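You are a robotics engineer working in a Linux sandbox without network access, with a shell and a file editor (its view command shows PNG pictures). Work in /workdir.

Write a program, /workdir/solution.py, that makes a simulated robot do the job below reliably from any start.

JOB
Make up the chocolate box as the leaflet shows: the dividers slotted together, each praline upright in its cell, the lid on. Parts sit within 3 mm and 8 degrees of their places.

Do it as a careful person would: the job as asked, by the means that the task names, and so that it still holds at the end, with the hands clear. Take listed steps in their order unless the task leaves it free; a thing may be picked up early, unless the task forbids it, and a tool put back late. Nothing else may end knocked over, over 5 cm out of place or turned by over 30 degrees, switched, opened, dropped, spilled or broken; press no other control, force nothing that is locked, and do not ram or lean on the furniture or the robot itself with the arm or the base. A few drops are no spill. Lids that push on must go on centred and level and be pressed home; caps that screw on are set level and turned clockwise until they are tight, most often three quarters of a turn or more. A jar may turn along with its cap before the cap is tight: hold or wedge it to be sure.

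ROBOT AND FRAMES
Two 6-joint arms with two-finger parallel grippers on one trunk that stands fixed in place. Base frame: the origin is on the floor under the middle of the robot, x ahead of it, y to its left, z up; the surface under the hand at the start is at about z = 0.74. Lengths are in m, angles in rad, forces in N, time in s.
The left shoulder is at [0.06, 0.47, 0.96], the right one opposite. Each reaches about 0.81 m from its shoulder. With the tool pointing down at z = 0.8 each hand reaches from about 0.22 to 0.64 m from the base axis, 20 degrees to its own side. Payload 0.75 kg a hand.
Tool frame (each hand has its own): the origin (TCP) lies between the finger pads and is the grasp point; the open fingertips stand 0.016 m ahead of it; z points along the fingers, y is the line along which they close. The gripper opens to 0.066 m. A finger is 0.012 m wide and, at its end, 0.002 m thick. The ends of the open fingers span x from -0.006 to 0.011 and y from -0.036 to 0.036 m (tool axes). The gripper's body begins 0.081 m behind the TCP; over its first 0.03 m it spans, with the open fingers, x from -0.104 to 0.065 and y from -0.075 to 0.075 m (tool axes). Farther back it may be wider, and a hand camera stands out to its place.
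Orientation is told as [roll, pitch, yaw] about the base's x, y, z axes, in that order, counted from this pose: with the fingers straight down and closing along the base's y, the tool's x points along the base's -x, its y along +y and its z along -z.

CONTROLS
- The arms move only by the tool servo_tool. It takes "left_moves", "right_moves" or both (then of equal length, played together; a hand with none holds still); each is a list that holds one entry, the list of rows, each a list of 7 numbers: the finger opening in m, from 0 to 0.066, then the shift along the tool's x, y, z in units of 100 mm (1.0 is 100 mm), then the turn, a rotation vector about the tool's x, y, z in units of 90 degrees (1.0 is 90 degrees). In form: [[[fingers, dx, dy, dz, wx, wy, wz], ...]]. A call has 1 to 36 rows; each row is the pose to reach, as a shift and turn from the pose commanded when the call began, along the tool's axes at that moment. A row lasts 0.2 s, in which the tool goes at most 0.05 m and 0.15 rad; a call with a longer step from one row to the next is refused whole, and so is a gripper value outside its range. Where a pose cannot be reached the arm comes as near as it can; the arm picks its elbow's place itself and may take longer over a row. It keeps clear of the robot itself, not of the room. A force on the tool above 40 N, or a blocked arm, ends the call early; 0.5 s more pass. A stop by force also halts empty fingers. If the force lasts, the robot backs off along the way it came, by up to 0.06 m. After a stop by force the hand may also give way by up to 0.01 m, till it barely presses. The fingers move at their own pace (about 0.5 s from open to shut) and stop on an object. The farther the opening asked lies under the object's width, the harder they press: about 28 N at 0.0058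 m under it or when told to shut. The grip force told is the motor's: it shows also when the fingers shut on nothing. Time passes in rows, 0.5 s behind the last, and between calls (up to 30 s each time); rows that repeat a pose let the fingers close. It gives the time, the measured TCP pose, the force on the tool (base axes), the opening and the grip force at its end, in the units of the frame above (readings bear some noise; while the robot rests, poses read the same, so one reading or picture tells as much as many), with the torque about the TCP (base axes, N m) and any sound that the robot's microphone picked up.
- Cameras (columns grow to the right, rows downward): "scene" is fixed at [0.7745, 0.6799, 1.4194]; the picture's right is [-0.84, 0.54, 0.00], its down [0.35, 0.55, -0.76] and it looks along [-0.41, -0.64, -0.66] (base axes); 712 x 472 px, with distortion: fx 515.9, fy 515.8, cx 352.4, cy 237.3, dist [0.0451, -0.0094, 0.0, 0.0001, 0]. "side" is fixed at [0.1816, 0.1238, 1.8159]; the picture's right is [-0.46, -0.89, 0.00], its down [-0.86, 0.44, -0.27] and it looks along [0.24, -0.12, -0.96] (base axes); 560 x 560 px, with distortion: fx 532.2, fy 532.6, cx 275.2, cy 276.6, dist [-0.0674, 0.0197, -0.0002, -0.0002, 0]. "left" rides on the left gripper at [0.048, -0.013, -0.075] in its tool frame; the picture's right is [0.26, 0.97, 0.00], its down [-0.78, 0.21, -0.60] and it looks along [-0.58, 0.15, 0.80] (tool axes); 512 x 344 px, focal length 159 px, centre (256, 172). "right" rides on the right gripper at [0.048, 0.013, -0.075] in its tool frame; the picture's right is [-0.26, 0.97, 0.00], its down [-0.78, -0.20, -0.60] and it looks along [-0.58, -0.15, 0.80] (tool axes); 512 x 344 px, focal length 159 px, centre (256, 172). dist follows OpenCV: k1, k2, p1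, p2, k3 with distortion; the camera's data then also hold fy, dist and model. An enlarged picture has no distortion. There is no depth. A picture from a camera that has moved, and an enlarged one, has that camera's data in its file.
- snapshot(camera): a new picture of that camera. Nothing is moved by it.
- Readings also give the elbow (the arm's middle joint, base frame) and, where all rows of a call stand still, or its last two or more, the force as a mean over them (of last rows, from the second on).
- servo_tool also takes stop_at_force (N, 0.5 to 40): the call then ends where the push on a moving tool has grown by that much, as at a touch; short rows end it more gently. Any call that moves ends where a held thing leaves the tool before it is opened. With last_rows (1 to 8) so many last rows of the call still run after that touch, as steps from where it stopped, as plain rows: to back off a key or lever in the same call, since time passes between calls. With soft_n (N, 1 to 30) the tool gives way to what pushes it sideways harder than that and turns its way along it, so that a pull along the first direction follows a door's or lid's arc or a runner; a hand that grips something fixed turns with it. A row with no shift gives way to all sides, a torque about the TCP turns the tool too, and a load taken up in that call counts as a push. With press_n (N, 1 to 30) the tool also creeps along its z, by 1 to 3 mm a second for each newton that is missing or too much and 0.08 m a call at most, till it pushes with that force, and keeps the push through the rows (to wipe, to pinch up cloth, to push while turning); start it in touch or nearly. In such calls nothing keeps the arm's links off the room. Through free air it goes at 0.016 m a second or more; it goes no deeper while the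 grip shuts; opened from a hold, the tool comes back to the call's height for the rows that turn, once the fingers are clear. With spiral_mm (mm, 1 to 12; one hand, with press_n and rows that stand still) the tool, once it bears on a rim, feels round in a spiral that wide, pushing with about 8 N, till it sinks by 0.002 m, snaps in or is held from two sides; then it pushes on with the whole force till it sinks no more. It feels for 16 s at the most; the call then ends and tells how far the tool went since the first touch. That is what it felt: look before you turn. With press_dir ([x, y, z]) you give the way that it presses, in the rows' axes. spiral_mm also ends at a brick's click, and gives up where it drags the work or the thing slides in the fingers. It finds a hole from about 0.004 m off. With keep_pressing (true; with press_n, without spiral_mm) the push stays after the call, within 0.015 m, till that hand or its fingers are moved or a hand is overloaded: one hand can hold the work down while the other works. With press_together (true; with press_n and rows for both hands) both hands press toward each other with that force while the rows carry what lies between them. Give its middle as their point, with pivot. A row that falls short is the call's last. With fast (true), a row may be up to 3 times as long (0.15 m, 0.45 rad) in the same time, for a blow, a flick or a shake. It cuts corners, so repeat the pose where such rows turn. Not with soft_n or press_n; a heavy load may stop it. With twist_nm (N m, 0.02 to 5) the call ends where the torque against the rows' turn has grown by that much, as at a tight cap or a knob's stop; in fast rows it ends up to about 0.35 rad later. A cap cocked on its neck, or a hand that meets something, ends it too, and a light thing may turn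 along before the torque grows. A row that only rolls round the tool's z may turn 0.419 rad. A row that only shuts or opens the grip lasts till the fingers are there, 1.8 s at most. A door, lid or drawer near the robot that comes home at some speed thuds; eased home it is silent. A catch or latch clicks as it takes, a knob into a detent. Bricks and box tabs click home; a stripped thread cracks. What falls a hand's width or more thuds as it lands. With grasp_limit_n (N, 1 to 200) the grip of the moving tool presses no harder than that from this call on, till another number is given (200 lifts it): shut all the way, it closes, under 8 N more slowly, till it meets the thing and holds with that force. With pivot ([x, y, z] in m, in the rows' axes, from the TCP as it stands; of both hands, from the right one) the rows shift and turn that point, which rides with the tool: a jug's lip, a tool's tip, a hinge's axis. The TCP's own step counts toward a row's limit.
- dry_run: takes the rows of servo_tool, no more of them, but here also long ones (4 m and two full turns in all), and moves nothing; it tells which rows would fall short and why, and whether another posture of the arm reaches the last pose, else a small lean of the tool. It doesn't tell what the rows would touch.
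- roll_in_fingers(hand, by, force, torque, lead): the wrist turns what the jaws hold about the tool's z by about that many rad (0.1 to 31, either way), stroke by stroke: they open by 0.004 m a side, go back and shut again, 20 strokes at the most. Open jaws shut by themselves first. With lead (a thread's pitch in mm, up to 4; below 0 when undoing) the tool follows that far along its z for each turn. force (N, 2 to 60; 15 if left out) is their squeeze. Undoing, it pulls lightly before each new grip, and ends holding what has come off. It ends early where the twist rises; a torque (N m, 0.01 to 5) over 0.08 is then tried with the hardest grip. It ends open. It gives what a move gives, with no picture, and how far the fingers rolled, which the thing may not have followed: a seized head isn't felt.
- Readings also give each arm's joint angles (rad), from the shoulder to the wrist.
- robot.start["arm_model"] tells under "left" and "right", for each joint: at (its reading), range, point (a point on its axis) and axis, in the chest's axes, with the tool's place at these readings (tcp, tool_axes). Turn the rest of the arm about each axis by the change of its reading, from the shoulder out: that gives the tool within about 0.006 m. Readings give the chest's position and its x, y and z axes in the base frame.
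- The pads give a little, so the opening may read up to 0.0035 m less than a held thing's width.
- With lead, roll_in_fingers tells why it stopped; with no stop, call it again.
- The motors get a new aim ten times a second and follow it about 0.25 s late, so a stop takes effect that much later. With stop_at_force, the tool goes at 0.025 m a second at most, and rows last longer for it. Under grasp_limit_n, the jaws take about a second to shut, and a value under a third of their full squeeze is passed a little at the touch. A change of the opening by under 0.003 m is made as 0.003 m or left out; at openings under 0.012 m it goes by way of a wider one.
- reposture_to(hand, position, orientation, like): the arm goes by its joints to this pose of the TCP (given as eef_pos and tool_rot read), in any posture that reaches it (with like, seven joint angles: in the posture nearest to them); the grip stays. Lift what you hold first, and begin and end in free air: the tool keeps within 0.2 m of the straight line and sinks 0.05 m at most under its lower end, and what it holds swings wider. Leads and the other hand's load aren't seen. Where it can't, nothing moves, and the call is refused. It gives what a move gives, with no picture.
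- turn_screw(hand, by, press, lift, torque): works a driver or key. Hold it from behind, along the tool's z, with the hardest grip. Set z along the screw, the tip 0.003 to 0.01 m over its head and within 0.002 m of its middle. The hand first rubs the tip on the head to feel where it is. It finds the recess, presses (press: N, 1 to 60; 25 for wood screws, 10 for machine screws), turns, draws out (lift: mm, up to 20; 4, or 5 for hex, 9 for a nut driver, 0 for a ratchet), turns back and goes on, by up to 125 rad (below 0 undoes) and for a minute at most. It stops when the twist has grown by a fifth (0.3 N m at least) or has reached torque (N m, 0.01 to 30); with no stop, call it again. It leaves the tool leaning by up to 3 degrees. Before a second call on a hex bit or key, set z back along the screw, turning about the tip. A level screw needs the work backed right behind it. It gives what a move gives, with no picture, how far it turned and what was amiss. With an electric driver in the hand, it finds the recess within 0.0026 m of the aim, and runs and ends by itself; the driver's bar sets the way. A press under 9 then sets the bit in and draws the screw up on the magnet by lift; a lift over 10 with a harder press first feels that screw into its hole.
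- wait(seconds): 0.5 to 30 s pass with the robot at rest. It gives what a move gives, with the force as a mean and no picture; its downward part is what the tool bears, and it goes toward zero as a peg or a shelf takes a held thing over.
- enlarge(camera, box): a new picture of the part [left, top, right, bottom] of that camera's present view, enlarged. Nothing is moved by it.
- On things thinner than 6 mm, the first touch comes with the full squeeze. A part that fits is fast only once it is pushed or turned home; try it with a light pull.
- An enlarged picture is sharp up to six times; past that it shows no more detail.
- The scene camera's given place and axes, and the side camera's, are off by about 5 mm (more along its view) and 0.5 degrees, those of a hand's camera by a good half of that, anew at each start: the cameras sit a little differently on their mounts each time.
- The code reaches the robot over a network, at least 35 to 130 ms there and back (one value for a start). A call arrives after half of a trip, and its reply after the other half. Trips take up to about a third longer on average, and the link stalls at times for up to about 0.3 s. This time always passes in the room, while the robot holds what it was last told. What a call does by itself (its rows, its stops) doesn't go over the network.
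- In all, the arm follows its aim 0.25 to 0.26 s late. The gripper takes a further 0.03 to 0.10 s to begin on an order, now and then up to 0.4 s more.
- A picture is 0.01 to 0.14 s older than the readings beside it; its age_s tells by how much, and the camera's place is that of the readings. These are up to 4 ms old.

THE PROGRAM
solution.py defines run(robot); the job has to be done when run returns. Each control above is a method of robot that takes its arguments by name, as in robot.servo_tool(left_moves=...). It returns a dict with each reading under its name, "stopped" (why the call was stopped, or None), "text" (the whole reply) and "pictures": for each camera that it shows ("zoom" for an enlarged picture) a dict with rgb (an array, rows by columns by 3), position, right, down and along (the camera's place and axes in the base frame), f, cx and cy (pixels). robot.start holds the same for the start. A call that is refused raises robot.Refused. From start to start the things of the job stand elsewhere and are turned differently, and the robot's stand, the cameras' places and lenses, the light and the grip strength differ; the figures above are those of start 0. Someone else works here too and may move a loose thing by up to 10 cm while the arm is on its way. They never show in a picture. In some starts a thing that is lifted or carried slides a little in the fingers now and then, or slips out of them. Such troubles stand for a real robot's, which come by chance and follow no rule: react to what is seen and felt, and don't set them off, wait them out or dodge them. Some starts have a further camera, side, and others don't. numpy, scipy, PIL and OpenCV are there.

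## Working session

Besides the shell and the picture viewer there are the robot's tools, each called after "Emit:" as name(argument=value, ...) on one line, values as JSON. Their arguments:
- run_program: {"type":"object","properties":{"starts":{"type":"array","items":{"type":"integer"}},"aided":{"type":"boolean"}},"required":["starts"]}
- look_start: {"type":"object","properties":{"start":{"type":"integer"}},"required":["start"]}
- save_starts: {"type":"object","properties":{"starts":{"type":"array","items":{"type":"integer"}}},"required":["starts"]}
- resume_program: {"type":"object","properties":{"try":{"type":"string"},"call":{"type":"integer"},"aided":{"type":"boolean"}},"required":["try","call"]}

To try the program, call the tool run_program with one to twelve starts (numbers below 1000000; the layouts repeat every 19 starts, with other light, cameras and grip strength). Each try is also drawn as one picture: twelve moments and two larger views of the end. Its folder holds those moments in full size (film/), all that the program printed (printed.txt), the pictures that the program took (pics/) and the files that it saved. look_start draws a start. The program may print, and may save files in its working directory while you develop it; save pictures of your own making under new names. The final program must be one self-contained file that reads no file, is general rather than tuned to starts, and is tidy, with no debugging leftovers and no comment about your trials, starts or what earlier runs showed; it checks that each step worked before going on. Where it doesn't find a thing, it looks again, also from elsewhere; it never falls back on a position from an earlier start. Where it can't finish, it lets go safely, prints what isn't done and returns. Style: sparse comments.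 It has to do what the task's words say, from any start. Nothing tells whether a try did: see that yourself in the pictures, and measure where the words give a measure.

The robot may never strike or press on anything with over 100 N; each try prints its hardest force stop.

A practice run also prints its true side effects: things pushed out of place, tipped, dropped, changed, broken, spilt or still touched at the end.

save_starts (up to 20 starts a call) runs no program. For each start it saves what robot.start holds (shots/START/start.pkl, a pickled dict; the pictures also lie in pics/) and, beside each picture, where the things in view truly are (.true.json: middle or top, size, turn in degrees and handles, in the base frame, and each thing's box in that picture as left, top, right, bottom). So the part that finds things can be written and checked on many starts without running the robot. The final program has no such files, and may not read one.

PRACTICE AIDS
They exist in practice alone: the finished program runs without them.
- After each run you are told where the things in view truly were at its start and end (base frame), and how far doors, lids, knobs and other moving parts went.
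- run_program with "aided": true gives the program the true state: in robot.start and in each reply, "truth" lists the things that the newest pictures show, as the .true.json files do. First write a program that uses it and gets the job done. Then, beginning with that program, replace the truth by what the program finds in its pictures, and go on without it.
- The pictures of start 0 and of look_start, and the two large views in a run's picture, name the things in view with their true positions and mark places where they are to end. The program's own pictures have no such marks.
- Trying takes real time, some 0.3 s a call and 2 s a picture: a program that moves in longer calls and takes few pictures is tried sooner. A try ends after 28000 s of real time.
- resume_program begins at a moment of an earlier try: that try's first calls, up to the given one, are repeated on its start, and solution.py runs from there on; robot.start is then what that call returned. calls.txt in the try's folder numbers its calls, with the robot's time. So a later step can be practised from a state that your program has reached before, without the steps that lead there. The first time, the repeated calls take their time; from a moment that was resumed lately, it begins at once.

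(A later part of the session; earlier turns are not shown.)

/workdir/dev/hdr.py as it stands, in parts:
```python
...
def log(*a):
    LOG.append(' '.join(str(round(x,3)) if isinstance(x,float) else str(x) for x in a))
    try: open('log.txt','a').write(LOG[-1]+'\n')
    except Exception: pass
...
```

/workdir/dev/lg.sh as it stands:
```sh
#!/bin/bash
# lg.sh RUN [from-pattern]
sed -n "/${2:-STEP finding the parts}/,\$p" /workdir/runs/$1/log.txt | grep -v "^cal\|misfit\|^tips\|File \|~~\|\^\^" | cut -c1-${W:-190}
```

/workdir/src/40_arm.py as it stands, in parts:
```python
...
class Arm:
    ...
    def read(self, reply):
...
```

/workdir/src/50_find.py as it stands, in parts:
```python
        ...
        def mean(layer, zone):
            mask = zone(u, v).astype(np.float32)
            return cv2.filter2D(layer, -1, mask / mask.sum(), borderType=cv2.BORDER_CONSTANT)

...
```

Emit:
run_program(starts=[41,43,45,48,50,19,53,56,46,47,51,52], aided=true)

```text
start 41: the program ran to its end; ended at 851 s after 695 calls; force stops 0; side effects: none; picture: runs/022_start41/film.png
truly, at the start (base frame, m): chocolate box middle [0.515, 0.121, 0.755], turned 157.0 degrees; long divider middle [0.574, 0.383, 0.756], turned -86.0 degrees; short divider middle [0.499, 0.457, 0.756], turned -86.0 degrees; short divider middle [0.507, 0.338, 0.756], turned -86.0 degrees; short divider middle [0.443, 0.323, 0.756], turned -86.0 degrees; red praline middle [0.27, -0.236, 0.751], turned 93.0 degrees; gold praline middle [0.491, -0.261, 0.756], turned 99.0 degrees; blue praline middle [0.329, -0.06, 0.757], turned -134.0 degrees; white praline middle [0.466, -0.023, 0.75], turned -46.0 degrees; blue praline middle [0.56, -0.239, 0.757], turned 115.0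 degrees; white praline middle [0.394, -0.108, 0.756], turned 106.0 degrees; gold praline middle [0.41, -0.236, 0.756], turned -143.0 degrees; red praline middle [0.367, -0.323, 0.756], turned 57.0 degrees; chocolate box lid middle [0.36, 0.387, 0.765], turned -86.0 degrees; chocolate box parts board middle [0.451, -0.199, 0.743], turned -95.0 degrees; chocolate box parts board middle [0.458, 0.394, 0.746], turned -86.0 degrees
truly, at the end (base frame, m): chocolate box middle [0.364, 0.059, 0.755], turned 151.0 degrees; long divider middle [0.363, 0.06, 0.753], turned -29.0 degrees; short divider middle [0.364, 0.06, 0.753], turned 61.0 degrees; short divider middle [0.328, 0.079, 0.753], turned 61.0 degrees; short divider middle [0.398, 0.04, 0.753], turned 60.0 degrees; red praline middle [0.407, 0.012, 0.753], turned 106.0 degrees; gold praline middle [0.372, 0.032, 0.753], turned 82.0 degrees; blue praline middle [0.392, 0.066, 0.754], turned -132.0 degrees; white praline middle [0.337, 0.051, 0.753], turned -35.0 degrees; blue praline middle [0.302, 0.072, 0.754], turned 176.0 degrees; white praline middle [0.428, 0.048, 0.753], turned 92.0 degrees; gold praline middle [0.355, 0.087, 0.753], turned -96.0 degrees; red praline middle [0.322, 0.106, 0.753], turned 74.0 degrees; chocolate box lid middle [0.363, 0.059, 0.776], turned -29.0 degrees; chocolate box parts board middle [0.461, 0.394, 0.746], turned -86.0 degrees; chocolate box parts board middle [0.451, -0.199, 0.743], turned -95.0 degrees
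The chocolate box is made up.

start 43: the program ran to its end; ended at 786 s after 655 calls; force stops 0; side effects: none; picture: runs/022_start43/film.png
truly, at the start (base frame, m): chocolate box middle [0.491, 0.096, 0.755], turned -26.0 degrees; long divider middle [0.572, 0.341, 0.756], turned -87.0 degrees; short divider middle [0.497, 0.417, 0.756], turned -87.0 degrees; short divider middle [0.504, 0.297, 0.756], turned -87.0 degrees; short divider middle [0.44, 0.284, 0.756], turned -87.0 degrees; red praline middle [0.36, -0.317, 0.756], turned -16.0 degrees; gold praline middle [0.561, -0.235, 0.756], turned -120.0 degrees; blue praline middle [0.465, -0.129, 0.757], turned 67.0 degrees; white praline middle [0.597, -0.033, 0.75], turned 165.0 degrees; blue praline middle [0.448, -0.336, 0.757], turned 11.0 degrees; white praline middle [0.573, -0.172, 0.756], turned 21.0 degrees; gold praline middle [0.467, -0.278, 0.756], turned -116.0 degrees; red praline middle [0.3, -0.325, 0.756], turned -123.0 degrees; chocolate box lid middle [0.374, 0.418, 0.765], turned -174.0 degrees; chocolate box parts board middle [0.443, -0.208, 0.743], turned -91.0 degrees
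truly, at the end (base frame, m): chocolate box middle [0.316, 0.033, 0.755], turned -91.0 degrees; long divider middle [0.316, 0.033, 0.753], turned -91.0 degrees; short divider middle [0.317, 0.033, 0.753], turned 179.0 degrees; short divider middle [0.316, -0.007, 0.753], turned 179.0 degrees; short divider middle [0.317, 0.073, 0.753], turned 179.0 degrees; red praline middle [0.296, -0.027, 0.753], turned -2.0 degrees; gold praline middle [0.297, 0.012, 0.753], turned -106.0 degrees; blue praline middle [0.298, 0.095, 0.754], turned 125.0 degrees; white praline middle [0.297, 0.051, 0.753], turned 103.0 degrees; blue praline middle [0.336, 0.013, 0.754], turned 40.0 degrees; white praline middle [0.336, -0.026, 0.753], turned 50.0 degrees; gold praline middle [0.338, 0.053, 0.753], turned -102.0 degrees; red praline middle [0.337, 0.093, 0.753], turned -138.0 degrees; chocolate box lid middle [0.315, 0.033, 0.776], turned 89.0 degrees; chocolate box parts board middle [0.457, 0.355, 0.746], turned -87.0 degrees; chocolate box parts board middle [0.443, -0.208, 0.743], turned -91.0 degrees
The chocolate box is made up.

start 45: the program ran to its end; ended at 922 s after 741 calls; force stops 0; side effects: none; picture: runs/022_start45/film.png
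truly, at the start (base frame, m): chocolate box middle [0.497, 0.159, 0.755], turned -170.0 degrees; long divider middle [0.563, 0.4, 0.756], turned -89.0 degrees; short divider middle [0.492, 0.48, 0.756], turned -89.0 degrees; short divider middle [0.493, 0.36, 0.756], turned -89.0 degrees; short divider middle [0.428, 0.349, 0.756], turned -89.0 degrees; red praline middle [0.461, -0.217, 0.756], turned -42.0 degrees; gold praline middle [0.275, -0.088, 0.752], turned 93.0 degrees; blue praline middle [0.625, -0.021, 0.75], turned -8.0 degrees; white praline middle [0.558, -0.093, 0.756], turned 44.0 degrees; blue praline middle [0.404, -0.15, 0.757], turned -157.0 degrees; white praline middle [0.518, -0.24, 0.756], turned -8.0 degrees; gold praline middle [0.303, -0.133, 0.756], turned -149.0 degrees; red praline middle [0.486, -0.09, 0.756], turned -13.0 degrees; chocolate box lid middle [0.323, 0.502, 0.764], turned 88.0 degrees; chocolate box parts board middle [0.45, -0.163, 0.743], turned -87.0 degrees; chocolate box parts board middle [0.448, 0.419, 0.746], turned -89.0 degrees
truly, at the end (base frame, m): chocolate box middle [0.346, 0.014, 0.755], turned 149.0 degrees; long divider middle [0.344, 0.014, 0.753], turned -31.0 degrees; short divider middle [0.345, 0.014, 0.754], turned -122.0 degrees; short divider middle [0.379, -0.007, 0.753], turned 59.0 degrees; short divider middle [0.311, 0.035, 0.753], turned 54.0 degrees; red praline middle [0.302, 0.056, 0.753], turned 16.0 degrees; gold praline middle [0.478, -0.378, 0.75], turned 135.0 degrees; blue praline middle [0.625, -0.021, 0.75], turned -8.0 degrees; white praline middle [0.552, -0.119, 0.756], turned 48.0 degrees; blue praline middle [0.368, 0.016, 0.754], turned -148.0 degrees; white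 praline middle [0.402, -0.005, 0.753], turned 4.0 degrees; gold praline middle [0.333, 0.037, 0.753], turned -166.0 degrees; red praline middle [0.481, -0.122, 0.756], turned -9.0 degrees; chocolate box lid middle [0.322, 0.502, 0.764], turned 88.0 degrees; chocolate box parts board middle [0.446, 0.419, 0.746], turned -89.0 degrees; chocolate box parts board middle [0.45, -0.198, 0.743], turned -83.0 degrees
Stopped: a praline is not found. Not done: the pralines, the lid.

start 48: the program ran to its end; ended at 947 s after 730 calls; force stops 0; side effects: none; picture: runs/022_start48/film.png
truly, at the start (base frame, m): chocolate box middle [0.496, 0.033, 0.755], turned 158.0 degrees; long divider middle [0.563, 0.32, 0.756], turned -90.0 degrees; short divider middle [0.493, 0.4, 0.756], turned -90.0 degrees; short divider middle [0.493, 0.28, 0.756], turned -90.0 degrees; short divider middle [0.428, 0.27, 0.756], turned -90.0 degrees; red praline middle [0.357, -0.128, 0.756], turned -83.0 degrees; gold praline middle [0.494, -0.342, 0.756], turned 117.0 degrees; blue praline middle [0.259, -0.131, 0.75], turned 100.0 degrees; white praline middle [0.294, -0.336, 0.756], turned 144.0 degrees; blue praline middle [0.454, -0.073, 0.75], turned 12.0 degrees; white praline middle [0.441, -0.372, 0.756], turned 130.0 degrees; gold praline middle [0.407, -0.294, 0.756], turned 79.0 degrees; red praline middle [0.574, -0.185, 0.756], turned -117.0 degrees; chocolate box lid middle [0.359, 0.414, 0.765], turned 73.0 degrees; chocolate box parts board middle [0.439, -0.243, 0.743], turned -89.0 degrees; chocolate box parts board middle [0.448, 0.34, 0.746], turned -90.0 degrees
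truly, at the end (base frame, m): chocolate box middle [0.314, 0.03, 0.755], turned 90.0 degrees; long divider middle [0.314, 0.03, 0.753], turned -91.0 degrees; short divider middle [0.314, 0.03, 0.753], turned 179.0 degrees; short divider middle [0.313, -0.01, 0.753], turned 179.0 degrees; short divider middle [0.315, 0.07, 0.753], turned 180.0 degrees; red praline middle [0.335, 0.09, 0.753], turned -69.0 degrees; gold praline middle [0.335, 0.05, 0.753], turned 102.0 degrees; blue praline middle [0.334, 0.009, 0.754], turned 105.0 degrees; white praline middle [0.334, -0.031, 0.753], turned 158.0 degrees; blue praline middle [0.295, 0.09, 0.754], turned 57.0 degrees; white praline middle [0.295, 0.05, 0.753], turned 145.0 degrees; gold praline middle [0.294, 0.01, 0.753], turned 120.0 degrees; red praline middle [0.294, -0.03, 0.753], turned -26.0 degrees; chocolate box lid middle [0.314, 0.03, 0.776], turned -90.0 degrees; chocolate box parts board middle [0.452, 0.34, 0.746], turned -89.0 degrees; chocolate box parts board middle [0.439, -0.243, 0.743], turned -89.0 degrees
The chocolate box is made up.

start 50: the program ran to its end; ended at 900 s after 751 calls; force stops 0; side effects: none; picture: runs/022_start50/film.png
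truly, at the start (base frame, m): chocolate box middle [0.456, 0.142, 0.755], turned 141.0 degrees; long divider middle [0.567, 0.371, 0.756], turned -90.0 degrees; short divider middle [0.497, 0.452, 0.756], turned -90.0 degrees; short divider middle [0.497, 0.332, 0.756], turned -90.0 degrees; short divider middle [0.431, 0.322, 0.756], turned -90.0 degrees; red praline middle [0.39, -0.164, 0.756], turned 112.0 degrees; gold praline middle [0.607, -0.147, 0.752], turned 84.0 degrees; blue praline middle [0.508, -0.042, 0.757], turned 135.0 degrees; white praline middle [0.409, -0.325, 0.752], turned -66.0 degrees; blue praline middle [0.394, -0.087, 0.757], turned -176.0 degrees; white praline middle [0.548, -0.233, 0.756], turned 88.0 degrees; gold praline middle [0.481, -0.282, 0.756], turned 4.0 degrees; red praline middle [0.531, -0.087, 0.756], turned 53.0 degrees; chocolate box lid middle [0.354, 0.393, 0.765], turned -90.0 degrees; chocolate box parts board middle [0.452, 0.392, 0.746], turned -90.0 degrees; chocolate box parts board middle [0.436, -0.155, 0.743], turned -92.0 degrees
truly, at the end (base frame, m): chocolate box middle [0.363, 0.066, 0.755], turned 150.0 degrees; long divider middle [0.363, 0.066, 0.753], turned -30.0 degrees; short divider middle [0.363, 0.066, 0.754], turned 60.0 degrees; short divider middle [0.329, 0.085, 0.754], turned 57.0 degrees; short divider middle [0.398, 0.046, 0.753], turned 60.0 degrees; red praline middle [0.322, 0.113, 0.753], turned 172.0 degrees; gold praline middle [0.369, 0.038, 0.753], turned -141.0 degrees; blue praline middle [0.3, 0.079, 0.754], turned -180.0 degrees; white praline middle [0.334, 0.057, 0.753], turned 74.0 degrees; blue praline middle [0.391, 0.073, 0.754], turned -161.0 degrees;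 white praline middle [0.426, 0.054, 0.753], turned 103.0 degrees; gold praline middle [0.355, 0.095, 0.753], turned 34.0 degrees; red praline middle [0.406, 0.018, 0.753], turned 45.0 degrees; chocolate box lid middle [0.363, 0.065, 0.776], turned -30.0 degrees; chocolate box parts board middle [0.445, 0.392, 0.746], turned -91.0 degrees; chocolate box parts board middle [0.436, -0.155, 0.743], turned -92.0 degrees
The chocolate box is made up.

start 19: the program ran to its end; ended at 766 s after 624 calls; force stops 0; side effects: none; picture: runs/022_start19/film.png
truly, at the start (base frame, m): chocolate box middle [0.457, 0.015, 0.755], turned -112.0 degrees; long divider middle [0.558, 0.287, 0.756], turned -102.0 degrees; short divider middle [0.507, 0.38, 0.756], turned -102.0 degrees; short divider middle [0.482, 0.263, 0.756], turned -102.0 degrees; short divider middle [0.416, 0.267, 0.756], turned -102.0 degrees; red praline middle [0.374, -0.179, 0.756], turned -118.0 degrees; gold praline middle [0.29, -0.151, 0.753], turned -178.0 degrees; blue praline middle [0.31, -0.217, 0.757], turned -153.0 degrees; white praline middle [0.507, -0.338, 0.756], turned 77.0 degrees; blue praline middle [0.583, -0.221, 0.757], turned -34.0 degrees; white praline middle [0.521, -0.279, 0.756], turned 93.0 degrees; gold praline middle [0.326, -0.328, 0.756], turned 179.0 degrees; red praline middle [0.418, -0.289, 0.756], turned 136.0 degrees; chocolate box lid middle [0.354, 0.351, 0.765], turned -102.0 degrees; chocolate box parts board middle [0.456, -0.265, 0.743], turned -77.0 degrees; chocolate box parts board middle [0.45, 0.331, 0.746], turned -102.0 degrees
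truly, at the end (base frame, m): chocolate box middle [0.313, 0.033, 0.755], turned -91.0 degrees; long divider middle [0.314, 0.033, 0.753], turned -91.0 degrees; short divider middle [0.314, 0.033, 0.753], turned -1.0 degrees; short divider middle [0.314, 0.073, 0.753], turned 180.0 degrees; short divider middle [0.313, -0.007, 0.753], turned 179.0 degrees; red praline middle [0.293, -0.027, 0.753], turned -120.0 degrees; gold praline middle [0.294, 0.013, 0.753], turned 120.0 degrees; blue praline middle [0.333, 0.012, 0.754], turned -154.0 degrees; white praline middle [0.333, -0.027, 0.753], turned 107.0 degrees; blue praline middle [0.296, 0.093, 0.754], turned 40.0 degrees; white praline middle [0.294, 0.053, 0.753], turned 105.0 degrees; gold praline middle [0.335, 0.053, 0.753], turned -167.0 degrees; red praline middle [0.336, 0.093, 0.753], turned -164.0 degrees; chocolate box lid middle [0.313, 0.034, 0.776], turned -91.0 degrees; chocolate box parts board middle [0.45, 0.331, 0.746], turned -102.0 degrees; chocolate box parts board middle [0.456, -0.265, 0.743], turned -77.0 degrees
The chocolate box is made up.

start 53: the program ran to its end; ended at 490 s after 412 calls; force stops 0; side effects: none; picture: runs/022_start53/film.png
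truly, at the start (base frame, m): chocolate box middle [0.475, 0.146, 0.755], turned -54.0 degrees; long divider middle [0.563, 0.42, 0.756], turned -90.0 degrees; short divider middle [0.493, 0.5, 0.756], turned -90.0 degrees; short divider middle [0.493, 0.38, 0.756], turned -90.0 degrees; short divider middle [0.428, 0.37, 0.756], turned -90.0 degrees; red praline middle [0.454, -0.141, 0.756], turned -175.0 degrees; gold praline middle [0.516, -0.061, 0.756], turned -81.0 degrees; blue praline middle [0.473, -0.265, 0.757], turned 0.0 degrees; white praline middle [0.429, -0.269, 0.756], turned -166.0 degrees; blue praline middle [0.345, -0.084, 0.757], turned -169.0 degrees; white praline middle [0.567, -0.067, 0.756], turned -76.0 degrees; gold praline middle [0.314, 0.015, 0.752], turned 179.0 degrees; red praline middle [0.411, 0.004, 0.754], turned -44.0 degrees; chocolate box lid middle [0.35, 0.44, 0.765], turned -90.0 degrees; chocolate box parts board middle [0.448, 0.44, 0.746], turned -90.0 degrees; chocolate box parts board middle [0.429, -0.145, 0.743], turned -91.0 degrees
truly, at the end (base frame, m): chocolate box middle [0.506, 0.195, 0.755], turned -55.0 degrees; long divider middle [0.563, 0.42, 0.756], turned -90.0 degrees; short divider middle [0.493, 0.5, 0.756], turned -90.0 degrees; short divider middle [0.493, 0.38, 0.756], turned -90.0 degrees; short divider middle [0.428, 0.37, 0.756], turned -90.0 degrees; red praline middle [0.454, -0.141, 0.756], turned -175.0 degrees; gold praline middle [0.516, -0.061, 0.756], turned -81.0 degrees; blue praline middle [0.473, -0.265, 0.757], turned 0.0 degrees; white praline middle [0.429, -0.269, 0.756], turned -166.0 degrees; blue praline middle [0.345, -0.084, 0.757], turned -169.0 degrees;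 white praline middle [0.567, -0.067, 0.756], turned -76.0 degrees; gold praline middle [0.314, 0.015, 0.752], turned 179.0 degrees; red praline middle [0.411, 0.004, 0.754], turned -44.0 degrees; chocolate box lid middle [0.35, 0.44, 0.765], turned -90.0 degrees; chocolate box parts board middle [0.448, 0.44, 0.746], turned -90.0 degrees; chocolate box parts board middle [0.429, -0.145, 0.743], turned -91.0 degrees
Stopped: the box is not found. Not done: finding the box, finding the parts, finding the pralines, bringing the box within reach, the long divider, short divider 1, short divider 2, short divider 3, the pralines, the lid.

start 56: the program ran to its end; ended at 809 s after 647 calls; force stops 0; side effects: none; picture: runs/022_start56/film.png
truly, at the start (base frame, m): chocolate box middle [0.489, 0.162, 0.755], turned 78.0 degrees; long divider middle [0.556, 0.43, 0.756], turned -89.0 degrees; short divider middle [0.485, 0.509, 0.756], turned -89.0 degrees; short divider middle [0.487, 0.389, 0.756], turned -89.0 degrees; short divider middle [0.422, 0.378, 0.756], turned -89.0 degrees; red praline middle [0.383, -0.045, 0.756], turned 37.0 degrees; gold praline middle [0.434, -0.232, 0.756], turned 74.0 degrees; blue praline middle [0.53, -0.025, 0.757], turned 117.0 degrees; white praline middle [0.469, -0.029, 0.756], turned -58.0 degrees; blue praline middle [0.322, 0.029, 0.75], turned -91.0 degrees; white praline middle [0.333, -0.275, 0.756], turned 135.0 degrees; gold praline middle [0.557, -0.154, 0.756], turned -17.0 degrees; red praline middle [0.443, 0.01, 0.75], turned 117.0 degrees; chocolate box lid middle [0.34, 0.374, 0.765], turned -101.0 degrees; chocolate box parts board middle [0.423, -0.144, 0.743], turned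 -91.0 degrees; chocolate box parts board middle [0.441, 0.448, 0.746], turned -89.0 degrees
truly, at the end (base frame, m): chocolate box middle [0.362, 0.086, 0.755], turned 150.0 degrees; long divider middle [0.362, 0.087, 0.753], turned -29.0 degrees; short divider middle [0.327, 0.106, 0.754], turned -121.0 degrees; short divider middle [0.362, 0.086, 0.753], turned 60.0 degrees; short divider middle [0.397, 0.067, 0.753], turned 60.0 degrees; red praline middle [0.32, 0.134, 0.753], turned 37.0 degrees; gold praline middle [0.355, 0.115, 0.753], turned 75.0 degrees; blue praline middle [0.39, 0.095, 0.754], turned 133.0 degrees; white praline middle [0.335, 0.08, 0.753], turned -44.0 degrees; blue praline middle [0.301, 0.101, 0.754], turned 75.0 degrees; white praline middle [0.426, 0.076, 0.753], turned 121.0 degrees; gold praline middle [0.37, 0.06, 0.753], turned 15.0 degrees; red praline middle [0.405, 0.04, 0.753], turned 86.0 degrees; chocolate box lid middle [0.362, 0.086, 0.776], turned -30.0 degrees; chocolate box parts board middle [0.445, 0.448, 0.746], turned -89.0 degrees; chocolate box parts board middle [0.423, -0.144, 0.743], turned -91.0 degrees
The chocolate box is made up.

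start 46: the program ran to its end; ended at 689 s after 591 calls; force stops 0; side effects: none; picture: runs/022_start46/film.png
truly, at the start (base frame, m): chocolate box middle [0.507, 0.097, 0.755], turned -91.0 degrees; long divider middle [0.558, 0.419, 0.756], turned -80.0 degrees; short divider middle [0.475, 0.486, 0.756], turned -80.0 degrees; short divider middle [0.495, 0.368, 0.756], turned -80.0 degrees; short divider middle [0.433, 0.347, 0.756], turned -80.0 degrees; red praline middle [0.596, -0.018, 0.754], turned 32.0 degrees; gold praline middle [0.523, -0.171, 0.756], turned 20.0 degrees; blue praline middle [0.292, -0.057, 0.757], turned 137.0 degrees; white praline middle [0.322, -0.097, 0.756], turned -87.0 degrees; blue praline middle [0.568, -0.212, 0.757], turned 167.0 degrees; white praline middle [0.325, -0.231, 0.756], turned 178.0 degrees; gold praline middle [0.366, -0.046, 0.756], turned -95.0 degrees; red praline middle [0.393, -0.205, 0.756], turned 65.0 degrees; chocolate box lid middle [0.364, 0.331, 0.765], turned 91.0 degrees; chocolate box parts board middle [0.453, -0.169, 0.743], turned -83.0 degrees
truly, at the end (base frame, m): chocolate box middle [0.353, 0.066, 0.755], turned -30.0 degrees; long divider middle [0.353, 0.066, 0.753], turned -29.0 degrees; short divider middle [0.353, 0.066, 0.754], turned 61.0 degrees; short divider middle [0.318, 0.086, 0.753], turned 58.0 degrees; short divider middle [0.388, 0.047, 0.753], turned 70.0 degrees; red praline middle [0.596, -0.018, 0.754], turned 31.0 degrees; gold praline middle [0.361, 0.039, 0.753], turned 49.0 degrees; blue praline middle [0.381, 0.072, 0.754], turned 123.0 degrees; white praline middle [0.325, 0.059, 0.753], turned -83.0 degrees; blue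 praline middle [0.29, 0.077, 0.754], turned -148.0 degrees; white praline middle [0.414, 0.053, 0.753], turned 149.0 degrees; gold praline middle [0.347, 0.094, 0.753], turned -96.0 degrees; red praline middle [0.311, 0.113, 0.753], turned 80.0 degrees; chocolate box lid middle [0.361, 0.332, 0.765], turned 91.0 degrees; chocolate box parts board middle [0.438, 0.42, 0.746], turned -80.0 degrees; chocolate box parts board middle [0.453, -0.169, 0.743], turned -83.0 degrees
Stopped: a praline is out of reach. Not done: the pralines, the lid.

start 47: the program ran to its end; ended at 754 s after 644 calls; force stops 0; side effects: none; picture: runs/022_start47/film.png
truly, at the start (base frame, m): chocolate box middle [0.505, 0.096, 0.755], turned 133.0 degrees; long divider middle [0.573, 0.339, 0.756], turned -91.0 degrees; short divider middle [0.504, 0.42, 0.756], turned -91.0 degrees; short divider middle [0.502, 0.3, 0.756], turned -91.0 degrees; short divider middle [0.437, 0.291, 0.756], turned -91.0 degrees; red praline middle [0.464, -0.34, 0.756], turned 32.0 degrees; gold praline middle [0.513, -0.177, 0.756], turned -78.0 degrees; blue praline middle [0.577, -0.276, 0.757], turned -1.0 degrees; white praline middle [0.381, -0.178, 0.756], turned 135.0 degrees; blue praline middle [0.415, -0.28, 0.757], turned -95.0 degrees; white praline middle [0.293, -0.08, 0.756], turned -100.0 degrees; gold praline middle [0.48, -0.126, 0.756], turned 30.0 degrees; red praline middle [0.517, -0.251, 0.756], turned 105.0 degrees; chocolate box lid middle [0.338, 0.328, 0.765], turned -91.0 degrees; chocolate box parts board middle [0.439, -0.205, 0.743], turned -88.0 degrees; chocolate box parts board middle [0.458, 0.361, 0.746], turned -91.0 degrees
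truly, at the end (base frame, m): chocolate box middle [0.32, 0.028, 0.755], turned 89.0 degrees; long divider middle [0.32, 0.028, 0.753], turned -91.0 degrees; short divider middle [0.32, 0.028, 0.753], turned -179.0 degrees; short divider middle [0.32, -0.012, 0.753], turned 180.0 degrees; short divider middle [0.321, 0.067, 0.753], turned 179.0 degrees; red praline middle [0.341, 0.087, 0.753], turned 92.0 degrees; gold praline middle [0.341, 0.048, 0.753], turned -63.0 degrees; blue praline middle [0.302, 0.088, 0.754], turned 88.0 degrees; white praline middle [0.34, -0.032, 0.753], turned 135.0 degrees; blue praline middle [0.341, 0.006, 0.754], turned -81.0 degrees; white praline middle [0.301, 0.047, 0.753], turned -40.0 degrees; gold praline middle [0.301, 0.007, 0.753], turned 29.0 degrees; red praline middle [0.3, -0.032, 0.753], turned 119.0 degrees; chocolate box lid middle [0.32, 0.028, 0.776], turned -91.0 degrees; chocolate box parts board middle [0.461, 0.361, 0.746], turned -91.0 degrees; chocolate box parts board middle [0.439, -0.205, 0.743], turned -88.0 degrees
The chocolate box is made up.

start 51: the program ran to its end; ended at 721 s after 590 calls; force stops 0; side effects: none; picture: runs/022_start51/film.png
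truly, at the start (base frame, m): chocolate box middle [0.482, 0.147, 0.755], turned 25.0 degrees; long divider middle [0.575, 0.392, 0.756], turned -90.0 degrees; short divider middle [0.505, 0.472, 0.756], turned -90.0 degrees; short divider middle [0.505, 0.352, 0.756], turned -90.0 degrees; short divider middle [0.439, 0.342, 0.756], turned -90.0 degrees; red praline middle [0.604, -0.107, 0.754], turned -56.0 degrees; gold praline middle [0.555, -0.226, 0.756], turned 55.0 degrees; blue praline middle [0.299, -0.034, 0.757], turned 84.0 degrees; white praline middle [0.443, -0.068, 0.756], turned -75.0 degrees; blue praline middle [0.429, -0.226, 0.757], turned 112.0 degrees; white praline middle [0.506, -0.07, 0.756], turned 106.0 degrees; gold praline middle [0.338, -0.261, 0.756], turned -3.0 degrees; red praline middle [0.453, -0.284, 0.756], turned -46.0 degrees; chocolate box lid middle [0.383, 0.506, 0.765], turned 72.0 degrees; chocolate box parts board middle [0.446, -0.156, 0.743], turned -91.0 degrees
truly, at the end (base frame, m): chocolate box middle [0.376, 0.055, 0.755], turned -29.0 degrees; long divider middle [0.376, 0.055, 0.754], turned -29.0 degrees; short divider middle [0.376, 0.056, 0.754], turned -121.0 degrees; short divider middle [0.411, 0.036, 0.754], turned 66.0 degrees; short divider middle [0.341, 0.074, 0.753], turned 61.0 degrees; red praline middle [0.419, 0.01, 0.753], turned -44.0 degrees; gold praline middle [0.384, 0.029, 0.753], turned 86.0 degrees; blue praline middle [0.402, 0.064, 0.754], turned 72.0 degrees; white praline middle [0.438, 0.045, 0.753], turned -73.0 degrees; blue praline middle [0.314, 0.067, 0.754], turned 143.0 degrees; white praline middle [0.349, 0.049, 0.753], turned 123.0 degrees; gold praline middle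 [0.368, 0.084, 0.753], turned 55.0 degrees; red praline middle [0.332, 0.102, 0.753], turned 30.0 degrees; chocolate box lid middle [0.376, 0.055, 0.776], turned -29.0 degrees; chocolate box parts board middle [0.458, 0.413, 0.746], turned -90.0 degrees; chocolate box parts board middle [0.447, -0.161, 0.743], turned -91.0 degrees
The chocolate box is made up.

start 52: the program ran to its end; ended at 1183 s after 952 calls; force stops 0; side effects: none; picture: runs/022_start52/film.png
truly, at the start (base frame, m): chocolate box middle [0.506, 0.0, 0.755], turned 168.0 degrees; long divider middle [0.562, 0.222, 0.756], turned -90.0 degrees; short divider middle [0.491, 0.301, 0.756], turned -90.0 degrees; short divider middle [0.492, 0.181, 0.756], turned -90.0 degrees; short divider middle [0.427, 0.171, 0.756], turned -90.0 degrees; red praline middle [0.3, -0.305, 0.754], turned 68.0 degrees; gold praline middle [0.547, -0.299, 0.756], turned 96.0 degrees; blue praline middle [0.496, -0.467, 0.757], turned -166.0 degrees; white praline middle [0.578, -0.218, 0.756], turned 145.0 degrees; blue praline middle [0.448, -0.289, 0.757], turned -24.0 degrees; white praline middle [0.461, -0.398, 0.756], turned 42.0 degrees; gold praline middle [0.301, -0.25, 0.753], turned -170.0 degrees; red praline middle [0.337, -0.193, 0.756], turned 91.0 degrees; chocolate box lid middle [0.411, 0.367, 0.765], turned 84.0 degrees; chocolate box parts board middle [0.447, 0.241, 0.746], turned -90.0 degrees; chocolate box parts board middle [0.459, -0.333, 0.743], turned -91.0 degrees
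truly, at the end (base frame, m): chocolate box middle [0.321, -0.005, 0.755], turned 90.0 degrees; long divider middle [0.321, -0.004, 0.753], turned -90.0 degrees; short divider middle [0.321, -0.044, 0.754], turned -180.0 degrees; short divider middle [0.321, -0.004, 0.753], turned -179.0 degrees; short divider middle [0.321, 0.036, 0.753], turned -179.0 degrees; red praline middle [0.302, -0.064, 0.753], turned 120.0 degrees; gold praline middle [0.341, 0.016, 0.753], turned 125.0 degrees; blue praline middle [0.303, 0.056, 0.754], turned -45.0 degrees; white praline middle [0.302, 0.016, 0.753], turned -117.0 degrees; blue praline middle [0.341, -0.024, 0.754], turned -9.0 degrees; white praline middle [0.343, -0.062, 0.753], turned 62.0 degrees; gold praline middle [0.303, -0.024, 0.753], turned -121.0 degrees; red praline middle [0.341, 0.056, 0.753], turned 105.0 degrees; chocolate box lid middle [0.321, -0.005, 0.776], turned 90.0 degrees; chocolate box parts board middle [0.459, -0.332, 0.743], turned -91.0 degrees; chocolate box parts board middle [0.446, 0.241, 0.746], turned -89.0 degrees
The chocolate box is made up.
```

```bash
cd /workdir; ls runs/022_start41 runs/022_start41/film runs/022_start41/pics | head -50 | tr '\n' ' '; ls runs/022_start41/pics | tail -5; tail -3 runs/022_start41/calls.txt | cut -c1-200; cat runs/022_start41/printed.txt | cut -c1-300; ls runs/022_start41/pics/*.true.json | wc -l
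```

```text
runs/022_start41: calls.txt film film.png log.txt pics printed.txt solution.py z.pkl  runs/022_start41/film: 00_0s.png 01_34s.png 02_92s.png 03_148s.png 04_209s.png 05_320s.png 06_445s.png 07_564s.png 08_663s.png 09_763s.png 10_834s.png 11_851s.png  runs/022_start41/pics: 000_left.json 000_left.png 000_right.json 000_right.png 000_scene.json 000_scene.png 000_side.json 000_side.png 004_scene.json 004_scene.png 005_side.json 005_side.png 007_zoom.json 007_zoom.png 008_left.json 008_left.png 009_zoom.json 009_zoom.png 012_zoom.json 012_zoom.png 013_left.json 013_left.png 014_zoom.json 014_zoom.png 017_zoom.json 736_zoom.png
737_zoom.json
737_zoom.png
738_scene.json
738_scene.png
693 844.6 s snapshot
694 848.0 s servo_tool
695 851.4 s servo_tool
The chocolate box is made up.
0ls: cannot access 'runs/022_start41/pics/*.true.json': No such file or directory
```

```bash
cd /workdir; cat > dev/st.py <<'E'
import sys,glob,re,numpy as np
np.set_printoptions(precision=2,suppress=True,linewidth=200)
A=[]
for f in sorted(glob.glob(f'/workdir/runs/{sys.argv[1]}_*/log.txt')):
    L=open(f).read().splitlines(); num=lambda s:[float(x) for x in re.findall(r'-?\d+\.?\d*',s)]
    out=[]
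    for i,l in enumerate(L):
        if l.startswith('PACK'): pack=l
        if l.startswith('  release'): rel=num(l)
        if l.startswith('  opened'): op=num(l)
        if 'LANDED' in l and 'TRUE' in l and 'None' not in l:
            n=num(l); 
            if n[5]>.3: A.append([n[0],*n[2:4],*n[7:9],n[5],rel[0],*rel[1:3],*op[1:3],*num(pack)[-2:]]); out.append('%.1f'%np.hypot(*n[7:9])); S=n[10:]
    chk=[l.split()[-1] for l in L if l.startswith(' CHECK 157')]; seats=[l.split()[1] for l in L if l.startswith('  seat')]
    lid=[l for l in L if l.startswith('LID')]
    print(f.split('/')[-2],'long',*chk,'| seats',''.join(seats),'| pral',*out,'| shorts',S if out else '','| stops',sum(l.startswith('STOP') for l in L),'| lid',sum('hooked' in l for l in L),lid and lid[-1][4:52])
A=np.array(A); np.save('/tmp/A.npy',A)
print(len(A),'true sd',A[:,3:5].std(0),'mean',A[:,3:5].mean(0),'seen sd',A[:,1:3].std(0),'seen-true sd',(A[:,1:3]-A[:,3:5]).std(0))
print('release sd',A[:,7:9].std(0),'opened sd',A[:,9:11].std(0),'seen-opened',(A[:,1:3]-A[:,9:11]).std(0),'seen-release',(A[:,1:3]-A[:,7:9]).std(0))
for c in (1,2,3,4): m=A[:,0]==c; print(c,'true rms',np.sqrt((A[m,3:5]**2).mean()),'seen-true',np.sqrt(((A[m,1:3]-A[m,3:5])**2).mean()),'share',np.percentile(A[m,5],[0,50]))
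E
python3 dev/st.py 022
```

```text
022_start19 long 0.8 | seats 0000 | pral 0.6 0.7 0.6 0.9 0.6 0.8 1.7 0.7 | shorts [0.0, 0.0, 0.0] | stops 1 | lid 1 <[0.  0.  1.9] [ 0.5 -0.3  0. ]> 0.93 0.0 [([0.3
022_start41 long 1.1 | seats 0000 | pral 0.9 1.1 1.1 1.9 1.4 0.3 0.3 0.5 | shorts [0.0, 1.0, 0.0] | stops 0 | lid 1 <[0.  0.  0.7] [ 0.2  0.1 -0. ]> 0.89 0.0 [([0.3
022_start43 long 1.7 0.9 | seats 00000 | pral 1.3 0.8 0.6 1.3 2.0 2.3 1.5 0.9 | shorts [0.0, 0.0, 0.0] | stops 0 | lid 1 <[0.  0.  1.2] [ 0.1 -0.1  0. ]> 0.91 0.0 [([0.3
022_start45 long 1.1 0.2 | seats 00000 | pral 0.9 0.9 0.9 0.4 | shorts [0.0, -1.0, -5.0] | stops 0 | lid 0 []
022_start46 long 1.9 0.9 | seats 00000 | pral 0.2 2.6 2.2 1.1 1.8 0.8 0.7 | shorts [1.0, -2.0, 10.0] | stops 1 | lid 0 []
022_start47 long 2.3 0.4 | seats 00000 | pral 0.4 1.2 0.3 1.3 0.9 0.3 1.2 1.1 | shorts [1.0, 0.0, -1.0] | stops 1 | lid 1 <[0.  0.  1.2] [ 0.2 -0.1  0. ]> 0.92 0.0 [([0.3
022_start48 long 1.4 0.2 | seats 00000 | pral 0.2 1.1 0.9 0.1 1.0 1.0 0.0 1.0 | shorts [-1.0, 0.0, 0.0] | stops 0 | lid 1 <[0.  0.  1.6] [ 0.2 -0.1  0. ]> 0.9 0.0 [([0.31
022_start50 long 0.9 0.0 | seats 00000 | pral 0.8 1.8 0.7 1.5 1.1 2.5 1.3 0.6 | shorts [0.0, -3.0, 0.0] | stops 4 | lid 1 <[0.  0.  0.3] [ 0.2  0.1 -0. ]> 0.85 0.0 [([0.3
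022_start51 long 0.9 | seats 0000 | pral 1.0 1.8 0.4 1.8 1.2 1.4 1.4 1.6 | shorts [-2.0, 5.0, 0.0] | stops 0 | lid 2 <[0.  0.  1.2] [-0.3  0.2  0. ]> 0.88 0.0 [([0.3
022_start52 long 0.2 | seats 0000 | pral 1.1 1.0 0.1 3.8 2.7 1.2 1.8 1.9 | shorts [0.0, 1.0, 0.0] | stops 12 | lid 2 <[0. 0. 1.] [ 0.  -0.4  0. ]> 0.86 0.0 [([0.321,
022_start53 long | seats  | pral | shorts  | stops 0 | lid 0 []
022_start56 long 0.6 | seats 0000 | pral 0.7 1.9 1.4 2.1 3.0 1.7 1.4 1.0 | shorts [-1.0, 0.0, 0.0] | stops 1 | lid 1 <[0.  0.  0.5] [ 0.3 -0.   0. ]> 0.91 0.0 [([0.3
83 true sd [0.9  0.99] mean [ 0.06 -0.26] seen sd [0.94 0.8 ] seen-true sd [0.67 0.68]
release sd [0.52 0.7 ] opened sd [0.7  1.01] seen-opened [0.77 0.93] seen-release [0.74 0.67]
1 true rms 0.6784172757234297 seen-true 0.7347482562075258 share [0.54 0.7 ]
2 true rms 0.9751678732158793 seen-true 0.4462996004180749 share [0.64 0.73]
3 true rms 0.9951070772726397 seen-true 0.9704723935623654 share [0.33 0.38]
4 true rms 1.1345231849296238 seen-true 0.45813545512009357 share [0.58 0.7 ]
```

```bash
cd /workdir; grep -v "File \|~~\|\^\^" runs/022_start53/log.txt | cut -c1-120 | head -70
```

```text
STEP finding the box 0.0
tips <[-3.8 -0.3  1.2] [-0. -0.  0.]> 1.0
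cal left 0 3 (<[481.8 141.9 736.7] [ -0.4  -0.6 128. ]>, 0.98)
    4 <[482.1 141.7 738. ] [ -1.   -0.7 128.1]> 0.99 481
    misfit [0.]
tips <[-3.8 -0.3  1.2] [-0. -0.  0.]> 1.0
cal left 1 6 (<[473.9 144.9 740.1] [  0.2  -0.2 128. ]>, 1.0)
    7 <[473.9 145.  740.4] [ -0.1   0.1 128. ]> 1.0 486
    misfit [0.5 0.5]
tips <[-3.8 -0.3  1.2] [-0. -0.  0.]> 1.0
cal left 2 9 (<[472.2 145.5 738.3] [ -1.1  -1.7 125.5]>, 0.87)
    10 <[471.6 145.5 740. ] [  0.1  -0.3 125.5]> 1.0 413
    misfit [0.4 0.6 0.5]
cal left 3 11 (<[472.3 145.3 739.2] [ -0.2  -0.1 126. ]>, 0.97)
    12 <[472.5 145.2 739.9] [ -0.1  -0.2 126. ]> 1.0 482
    misfit [0.4 0.5 0.3 0.4]
cal left 4 13 (<[472.1 145.  739.6] [ -0.3   0.3 125.9]>, 1.0)
    14 <[472.1 145.  739.9] [ -0.1  -0.  125.9]> 1.0 429
    misfit [0.4 0.5 0.3 0.2 0.3]
cal left 5 15 (<[472.4 144.7 738.9] [ -0.5   0.6 126.1]>, 0.98)
    16 <[472.3 144.9 740.2] [ -0.1  -0.2 125.9]> 1.0 511
    misfit [0.4 0.5 0.4 0.2 0.3 0.4]
cal left 6 17 (<[472.3 145.1 739.7] [  0.5  -0.2 126.2]>, 0.99)
    18 <[472.2 145.2 740. ] [  0.2   0.1 126.2]> 0.99 457
    misfit [0.4 0.3 0.4 0.3 0.3 0.5 0.5]
cal left 7 19 (<[472.1 145.2 739.3] [ -0.2  -0.1 126.1]>, 1.0)
    20 <[472.  145.2 740. ] [  0.1   0.1 126.1]> 1.0 440
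    misfit [0.4 0.3 0.4 0.3 0.3 0.6 0.5 0.3]
tips <[-0.3 -3.2  4.4] [ 0. -0.  0.]> 0.99
cal right 0 22 (<[483.2 141.3 728.1] [ -1.7   0.5 130. ]>, 0.98)
    23 <[482.3 139.9 730.5] [ -2.5   1.6 129.1]> 0.84 410
    misfit [0.4 0.3 0.3 0.3 0.3 0.6 0.5 0.3 0. ]
tips <[-0.3 -3.3  4.4] [ 0. -0.  0.]> 0.97
cal right 1 25 (<[473.4 152.9 740.4] [  0.5  -0.5 127.2]>, 1.0)
    26 <[473.3 152.2 740.8] [  0.3  -0.4 127.2]> 0.91 362
    misfit [0.4 0.3 0.4 0.3 0.3 0.6 0.5 0.4 0.5 0.3]
tips <[-0.3 -3.2  4.4] [ 0. -0.  0.]> 0.98
cal right 2 28 (<[435.6 136.6 747.8] [  0.2   1.7 124.5]>, 0.33)
cal right 3 29 (<[453.6 128.5 740.5] [  3.1   3.8 125.8]>, 0.31)
cal right 4 30 (<[431.6 147.2 747.4] [  4.1   3.7 127. ]>, 0.4)
cal right 5 31 (<[424.5 150.8 745.8] [ -5.3   7.4 114. ]>, 0.41)
cal right 6 32 (<[445.5 129.4 746.4] [  0.2   4.2 123.8]>, 0.4)
tips <[-3.8 -0.3  1.2] [-0. -0.  0.]> 1.0
cal left 0 50 (<[505.5 197.9 738.8] [  0.9   0.2 125.1]>, 1.0)
    51 <[505.6 197.9 740. ] [ -0.1  -0.  125.1]> 1.0 476
    misfit [0.]
tips <[-3.8 -0.3  1.2] [-0. -0.  0.]> 1.0
cal left 1 53 (<[504.7 194.6 739.8] [  0.4  -0.2 126.6]>, 0.98)
    54 <[504.6 194.7 740.2] [  0.    0.  126.6]> 1.0 475
    misfit [0.3 0.3]
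tips <[-3.8 -0.3  1.2] [-0. -0.  0.]> 1.0
cal left 2 56 (<[502.8 194.8 738.5] [ -0.8  -2.1 123.1]>, 0.98)
    57 <[502.5 194.7 739.9] [  0.2  -0.7 123.1]> 1.0 501
    misfit [0.2 0.6 0.6]
cal left 3 58 (<[503.1 194.2 739.5] [ -0.3  -0.3 124.6]>, 0.98)
    59 <[503.1 194.2 740. ] [  0.   -0.2 124.7]> 1.0 477
    misfit [0.2 0.6 0.4 0.3]
cal left 4 60 (<[503.1 193.9 739.5] [ -0.2   0.2 124.5]>, 1.0)
    61 <[503.1 193.9 739.9] [ -0.1  -0.1 124.5]> 1.0 418
    misfit [0.3 0.5 0.4 0.2 0.3]
cal left 5 62 (<[503.5 193.4 738.7] [ -0.9   0.3 124.6]>, 1.0)
    63 <[503.3 193.6 740. ] [ -0.1  -0.  124.4]> 1.0 495
    misfit [0.3 0.5 0.3 0.2 0.3 0.2]
cal left 6 64 (<[503.5 193.7 739.9] [  0.5  -0.3 124.5]>, 0.97)
    65 <[503.4 193.8 740.2] [  0.2   0.1 124.6]> 1.0 441
    misfit [0.3 0.4 0.4 0.3 0.3 0.2 0.4]
cal left 7 66 (<[503.3 194.  738.9] [ -0.7  -0.8 124.4]>, 1.0)
    67 <[502.9 194.  739.9] [  0.1   0.1 124.5]> 0.99 368
    misfit [0.3 0.4 0.4 0.3 0.3 0.3 0.4 0.3]
tips <[-0.3 -3.2  4.4] [ 0. -0.  0.]> 0.95
```

```bash
cd /workdir; grep -v "File \|~~\|\^\^" runs/022_start53/log.txt | cut -c1-120 | sed -n '70,200p' | grep -A2 "cal right" | head -24; echo; W=150 dev/lg.sh 022_start45 "STEP the pralines" | grep -v "trim\|^  box" | head -70
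```

```text
cal right 0 69 (<[507.2 199.6 737.4] [  0.7  -0.9 126.2]>, 0.96)
    70 <[505.7 197.7 740. ] [  0.2  -0.  125.2]> 0.83 395
    misfit [0.3 0.4 0.4 0.3 0.3 0.3 0.4 0.3 0. ]
--
cal right 3 72 (<[509.2 200.  735.5] [  0.6  -0.6 126.1]>, 0.97)
    73 <[507.3 198.3 737.9] [  0.2   0.7 125.2]> 0.97 430
    misfit [0.3 0.4 0.4 0.3 0.3 0.2 0.4 0.3 0.2 0.3]
--
cal right 0 110 (<[508.8 202.8 736.8] [  0.6  -1.3 126.3]>, 0.9)
    111 <[506.8 200.3 740.2] [  0.1  -0.1 125.4]> 0.81 368
    misfit [0.2 0.3 0.4 0.2 0.2 0.3 0.4 0.4 0. ]
--
cal right 3 113 (<[509.3 199.5 735.6] [  0.4  -0.5 126. ]>, 0.97)
    114 <[507.6 198.  737.7] [  0.1   0.7 125.2]> 0.96 420
    misfit [0.2 0.3 0.4 0.2 0.2 0.2 0.4 0.4 0.3 0.3]
--
cal right 0 151 (<[508.7 202.3 737.7] [  0.4  -0.9 126.2]>, 0.93)
    152 <[507.1 200.  740.4] [ -0.1   0.1 125.2]> 0.83 394
    misfit [0.2 0.3 0.5 0.3 0.3 0.3 0.3 0.3 0. ]
--
cal right 3 154 (<[509.9 199.1 735.2] [  0.3  -0.4 125.9]>, 0.96)
    155 <[508.2 197.7 737.5] [  0.1   0.7 125.2]> 0.97 429
    misfit [0.2 0.3 0.5 0.3 0.4 0.3 0.3 0.3 0.3 0.5]
--

STEP the pralines 539.0
PACK 1 [-60.   20.   14.2] 3.8 [array([46., 25.]), array([105.,  25.])]
take 1 154 [-0.41  0.02 -0.11] 5 0.89 0.91
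  gripped 24.5 [ 3.3   0.   17.12] 3.9
  in hand 156 24.5 [ 3.3   0.   17.12] [ 2.73 -0.39 17.51] 2 0.74
  release 10.8 [ 0.31  0.02 10.79] [-1.5 -3.3 -1. ]
  opened 27.4 [ 0.24  0.46 11.19]
  LANDED 1 158 [ 0.93 -0.37  0.01] 0.82 66 ('TRUE', ([0.9, 0.3], 0), [0, 0, -5])
PACK 2 [-20.   20.   14.2] 3.2 [array([106.,  20.]), array([90., 20.])]
take 2 159 [-0.39 -1.55  1.69] 1 0.9 0.88
  gripped 24.0 [ 2.37 -0.   17.93] 6.8
  in hand 161 24.0 [ 2.37 -0.   17.93] [ 1.52 -0.11 18.09] 2 0.8
  release 8.9 [-0.38 -0.52  9.66] [-0.8 -2.  -0.4]
  opened 27.0 [-1.11 -0.39  9.74]
  LANDED 2 163 [-0.06  0.71  0.09] 0.65 62 ('TRUE', ([0.4, 0.8], 0), [0, 0, -5])
PACK 3 [20.  20.  14.2] 3.2 [array([76., 20.]), array([90., 20.])]
take 3 164 [-0.78 -0.65  1.08] 2 0.86 0.77
  gripped 24.0 [ 2.13 -0.   16.17] 4.5
  in hand 166 24.0 [ 2.13 -0.   16.17] [-0.08 -0.54 16.89] 1 0.88
  release 10.6 [-0.47 -0.49 10.12] [ 1.7  4.4 -2.2]
  opened 27.0 [-0.28 -0.61 10.12]
  LANDED 3 168 [-0.33  0.19  0.06] 0.38 40 ('TRUE', ([0.0, -0.9], 0), [0, -1, -5])
PACK 4 [60.  20.  14.2] 3.8 [array([61., 20.]), array([75., 20.])]
take 4 169 [-1.09 -0.35  1.51] 1 0.59 0.87
  gripped 24.5 [ 2.42  0.   17.65] 5.1
  in hand 171 24.5 [ 2.42  0.   17.65] [ 2.32 -0.27 17.55] 1 0.8
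  release 10.9 [ 0.09 -0.58 11.23] [ 7.2 10.2 -6.4]
  opened 27.5 [-0.03 -0.81 11.82]
  LANDED 4 173 [ 0.34 -0.06  0.2 ] 0.63 59 ('TRUE', ([0.3, 0.2], 0), [0, -1, -5])
stand_up 92 [  7.   0. -40.] [ 480. -378.  740.]
take 2 174 [0.05 0.32 0.24] 92 0.9 0.81
  gripped 24.5 [ 3.45 -0.   12.38] 4.8
examine [175, 176] [ 480. -378.  751.] 2 [ 476.06 -383.14  754.14] 75 1.03 0.84
stand_up 75 [ 45.  40. -35.] [ 480. -378.  740.]
take 2 177 [-1.44 -1.8   0.68] 73 0.93 0.76
  gripped 24.5 [ 2.89  0.   11.82] 3.9
examine [178, 179] [ 480. -378.  751.] 2 [ 479.79 -378.56  751.44] 3 0.99 0.78
examine [181, 182] [ 478. -376.  754.] 2 [ 479.61 -378.65  751.59] 3 0.95 0.79
examine [183, 184] [560. -90. 754.] 4 [558.77 -94.05 757.76] 2 0.72 0.74
examine [185, 186] [438. -26. 754.] 1 [417.92 -13.1  757.77] 41 -0.14 0.05
examine [187, 188] [400. 106. 754.] 1 [417.68 131.51 735.18] 51 0.48 0.07
examine [190, 191] [488. -96. 754.] 1 [486.78 -95.07 757.11] 3 0.96 0.87
examine [192, 193] [458.  44. 754.] 1 [446.87  36.88 765.06] 22 0.38 0.12
examine [194, 195] [454.  20. 754.] 1 [454.79  34.95 751.14] 47 0.23 0.06
examine [196, 197] [400. 106. 754.] 1 [419.49 140.44 730.71] 71 0.42 0.05
examine [198, 199] [440. -24. 754.] 1 [422.32 -12.94 756.49] 44 0.59 0.18
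examine [201, 202] [ 480. -122.  754.] 1 [ 481.95 -122.57  756.94] 3 0.92 0.84
examine [204, 205] [ 478. -376.  754.] 2 [ 479.7  -378.57  751.71] 2 0.95 0.81
examine [206, 207] [ 554. -118.  754.] 4 [ 552.99 -119.82  757.7 ] 2 0.75 0.72
examine [208, 209] [442. -44. 754.] 1 [423.48 -32.21 757.96] 36 -0.18 0.0
examine [210, 211] [ 482. -130.  754.] 1 [ 482.04 -122.82  757.22] 6 0.89 0.75
examine [212, 213] [390. -60. 754.] 1 [392.43 -54.5  755.18] 11 0.39 0.13
examine [215, 216] [442. -44. 754.] 1 [426.18 -32.29 756.68] 28 -0.32 0.0
examine [217, 218] [390. -60. 754.] 1 [392.06 -57.2  757.86] 26 0.41 0.14
examine [220, 221] [388. -52. 754.] 1 [392.14 -55.89 758.91] 32 0.39 0.1
Traceback (most recent call last):
<run_path>.Trouble: a praline is not found
```

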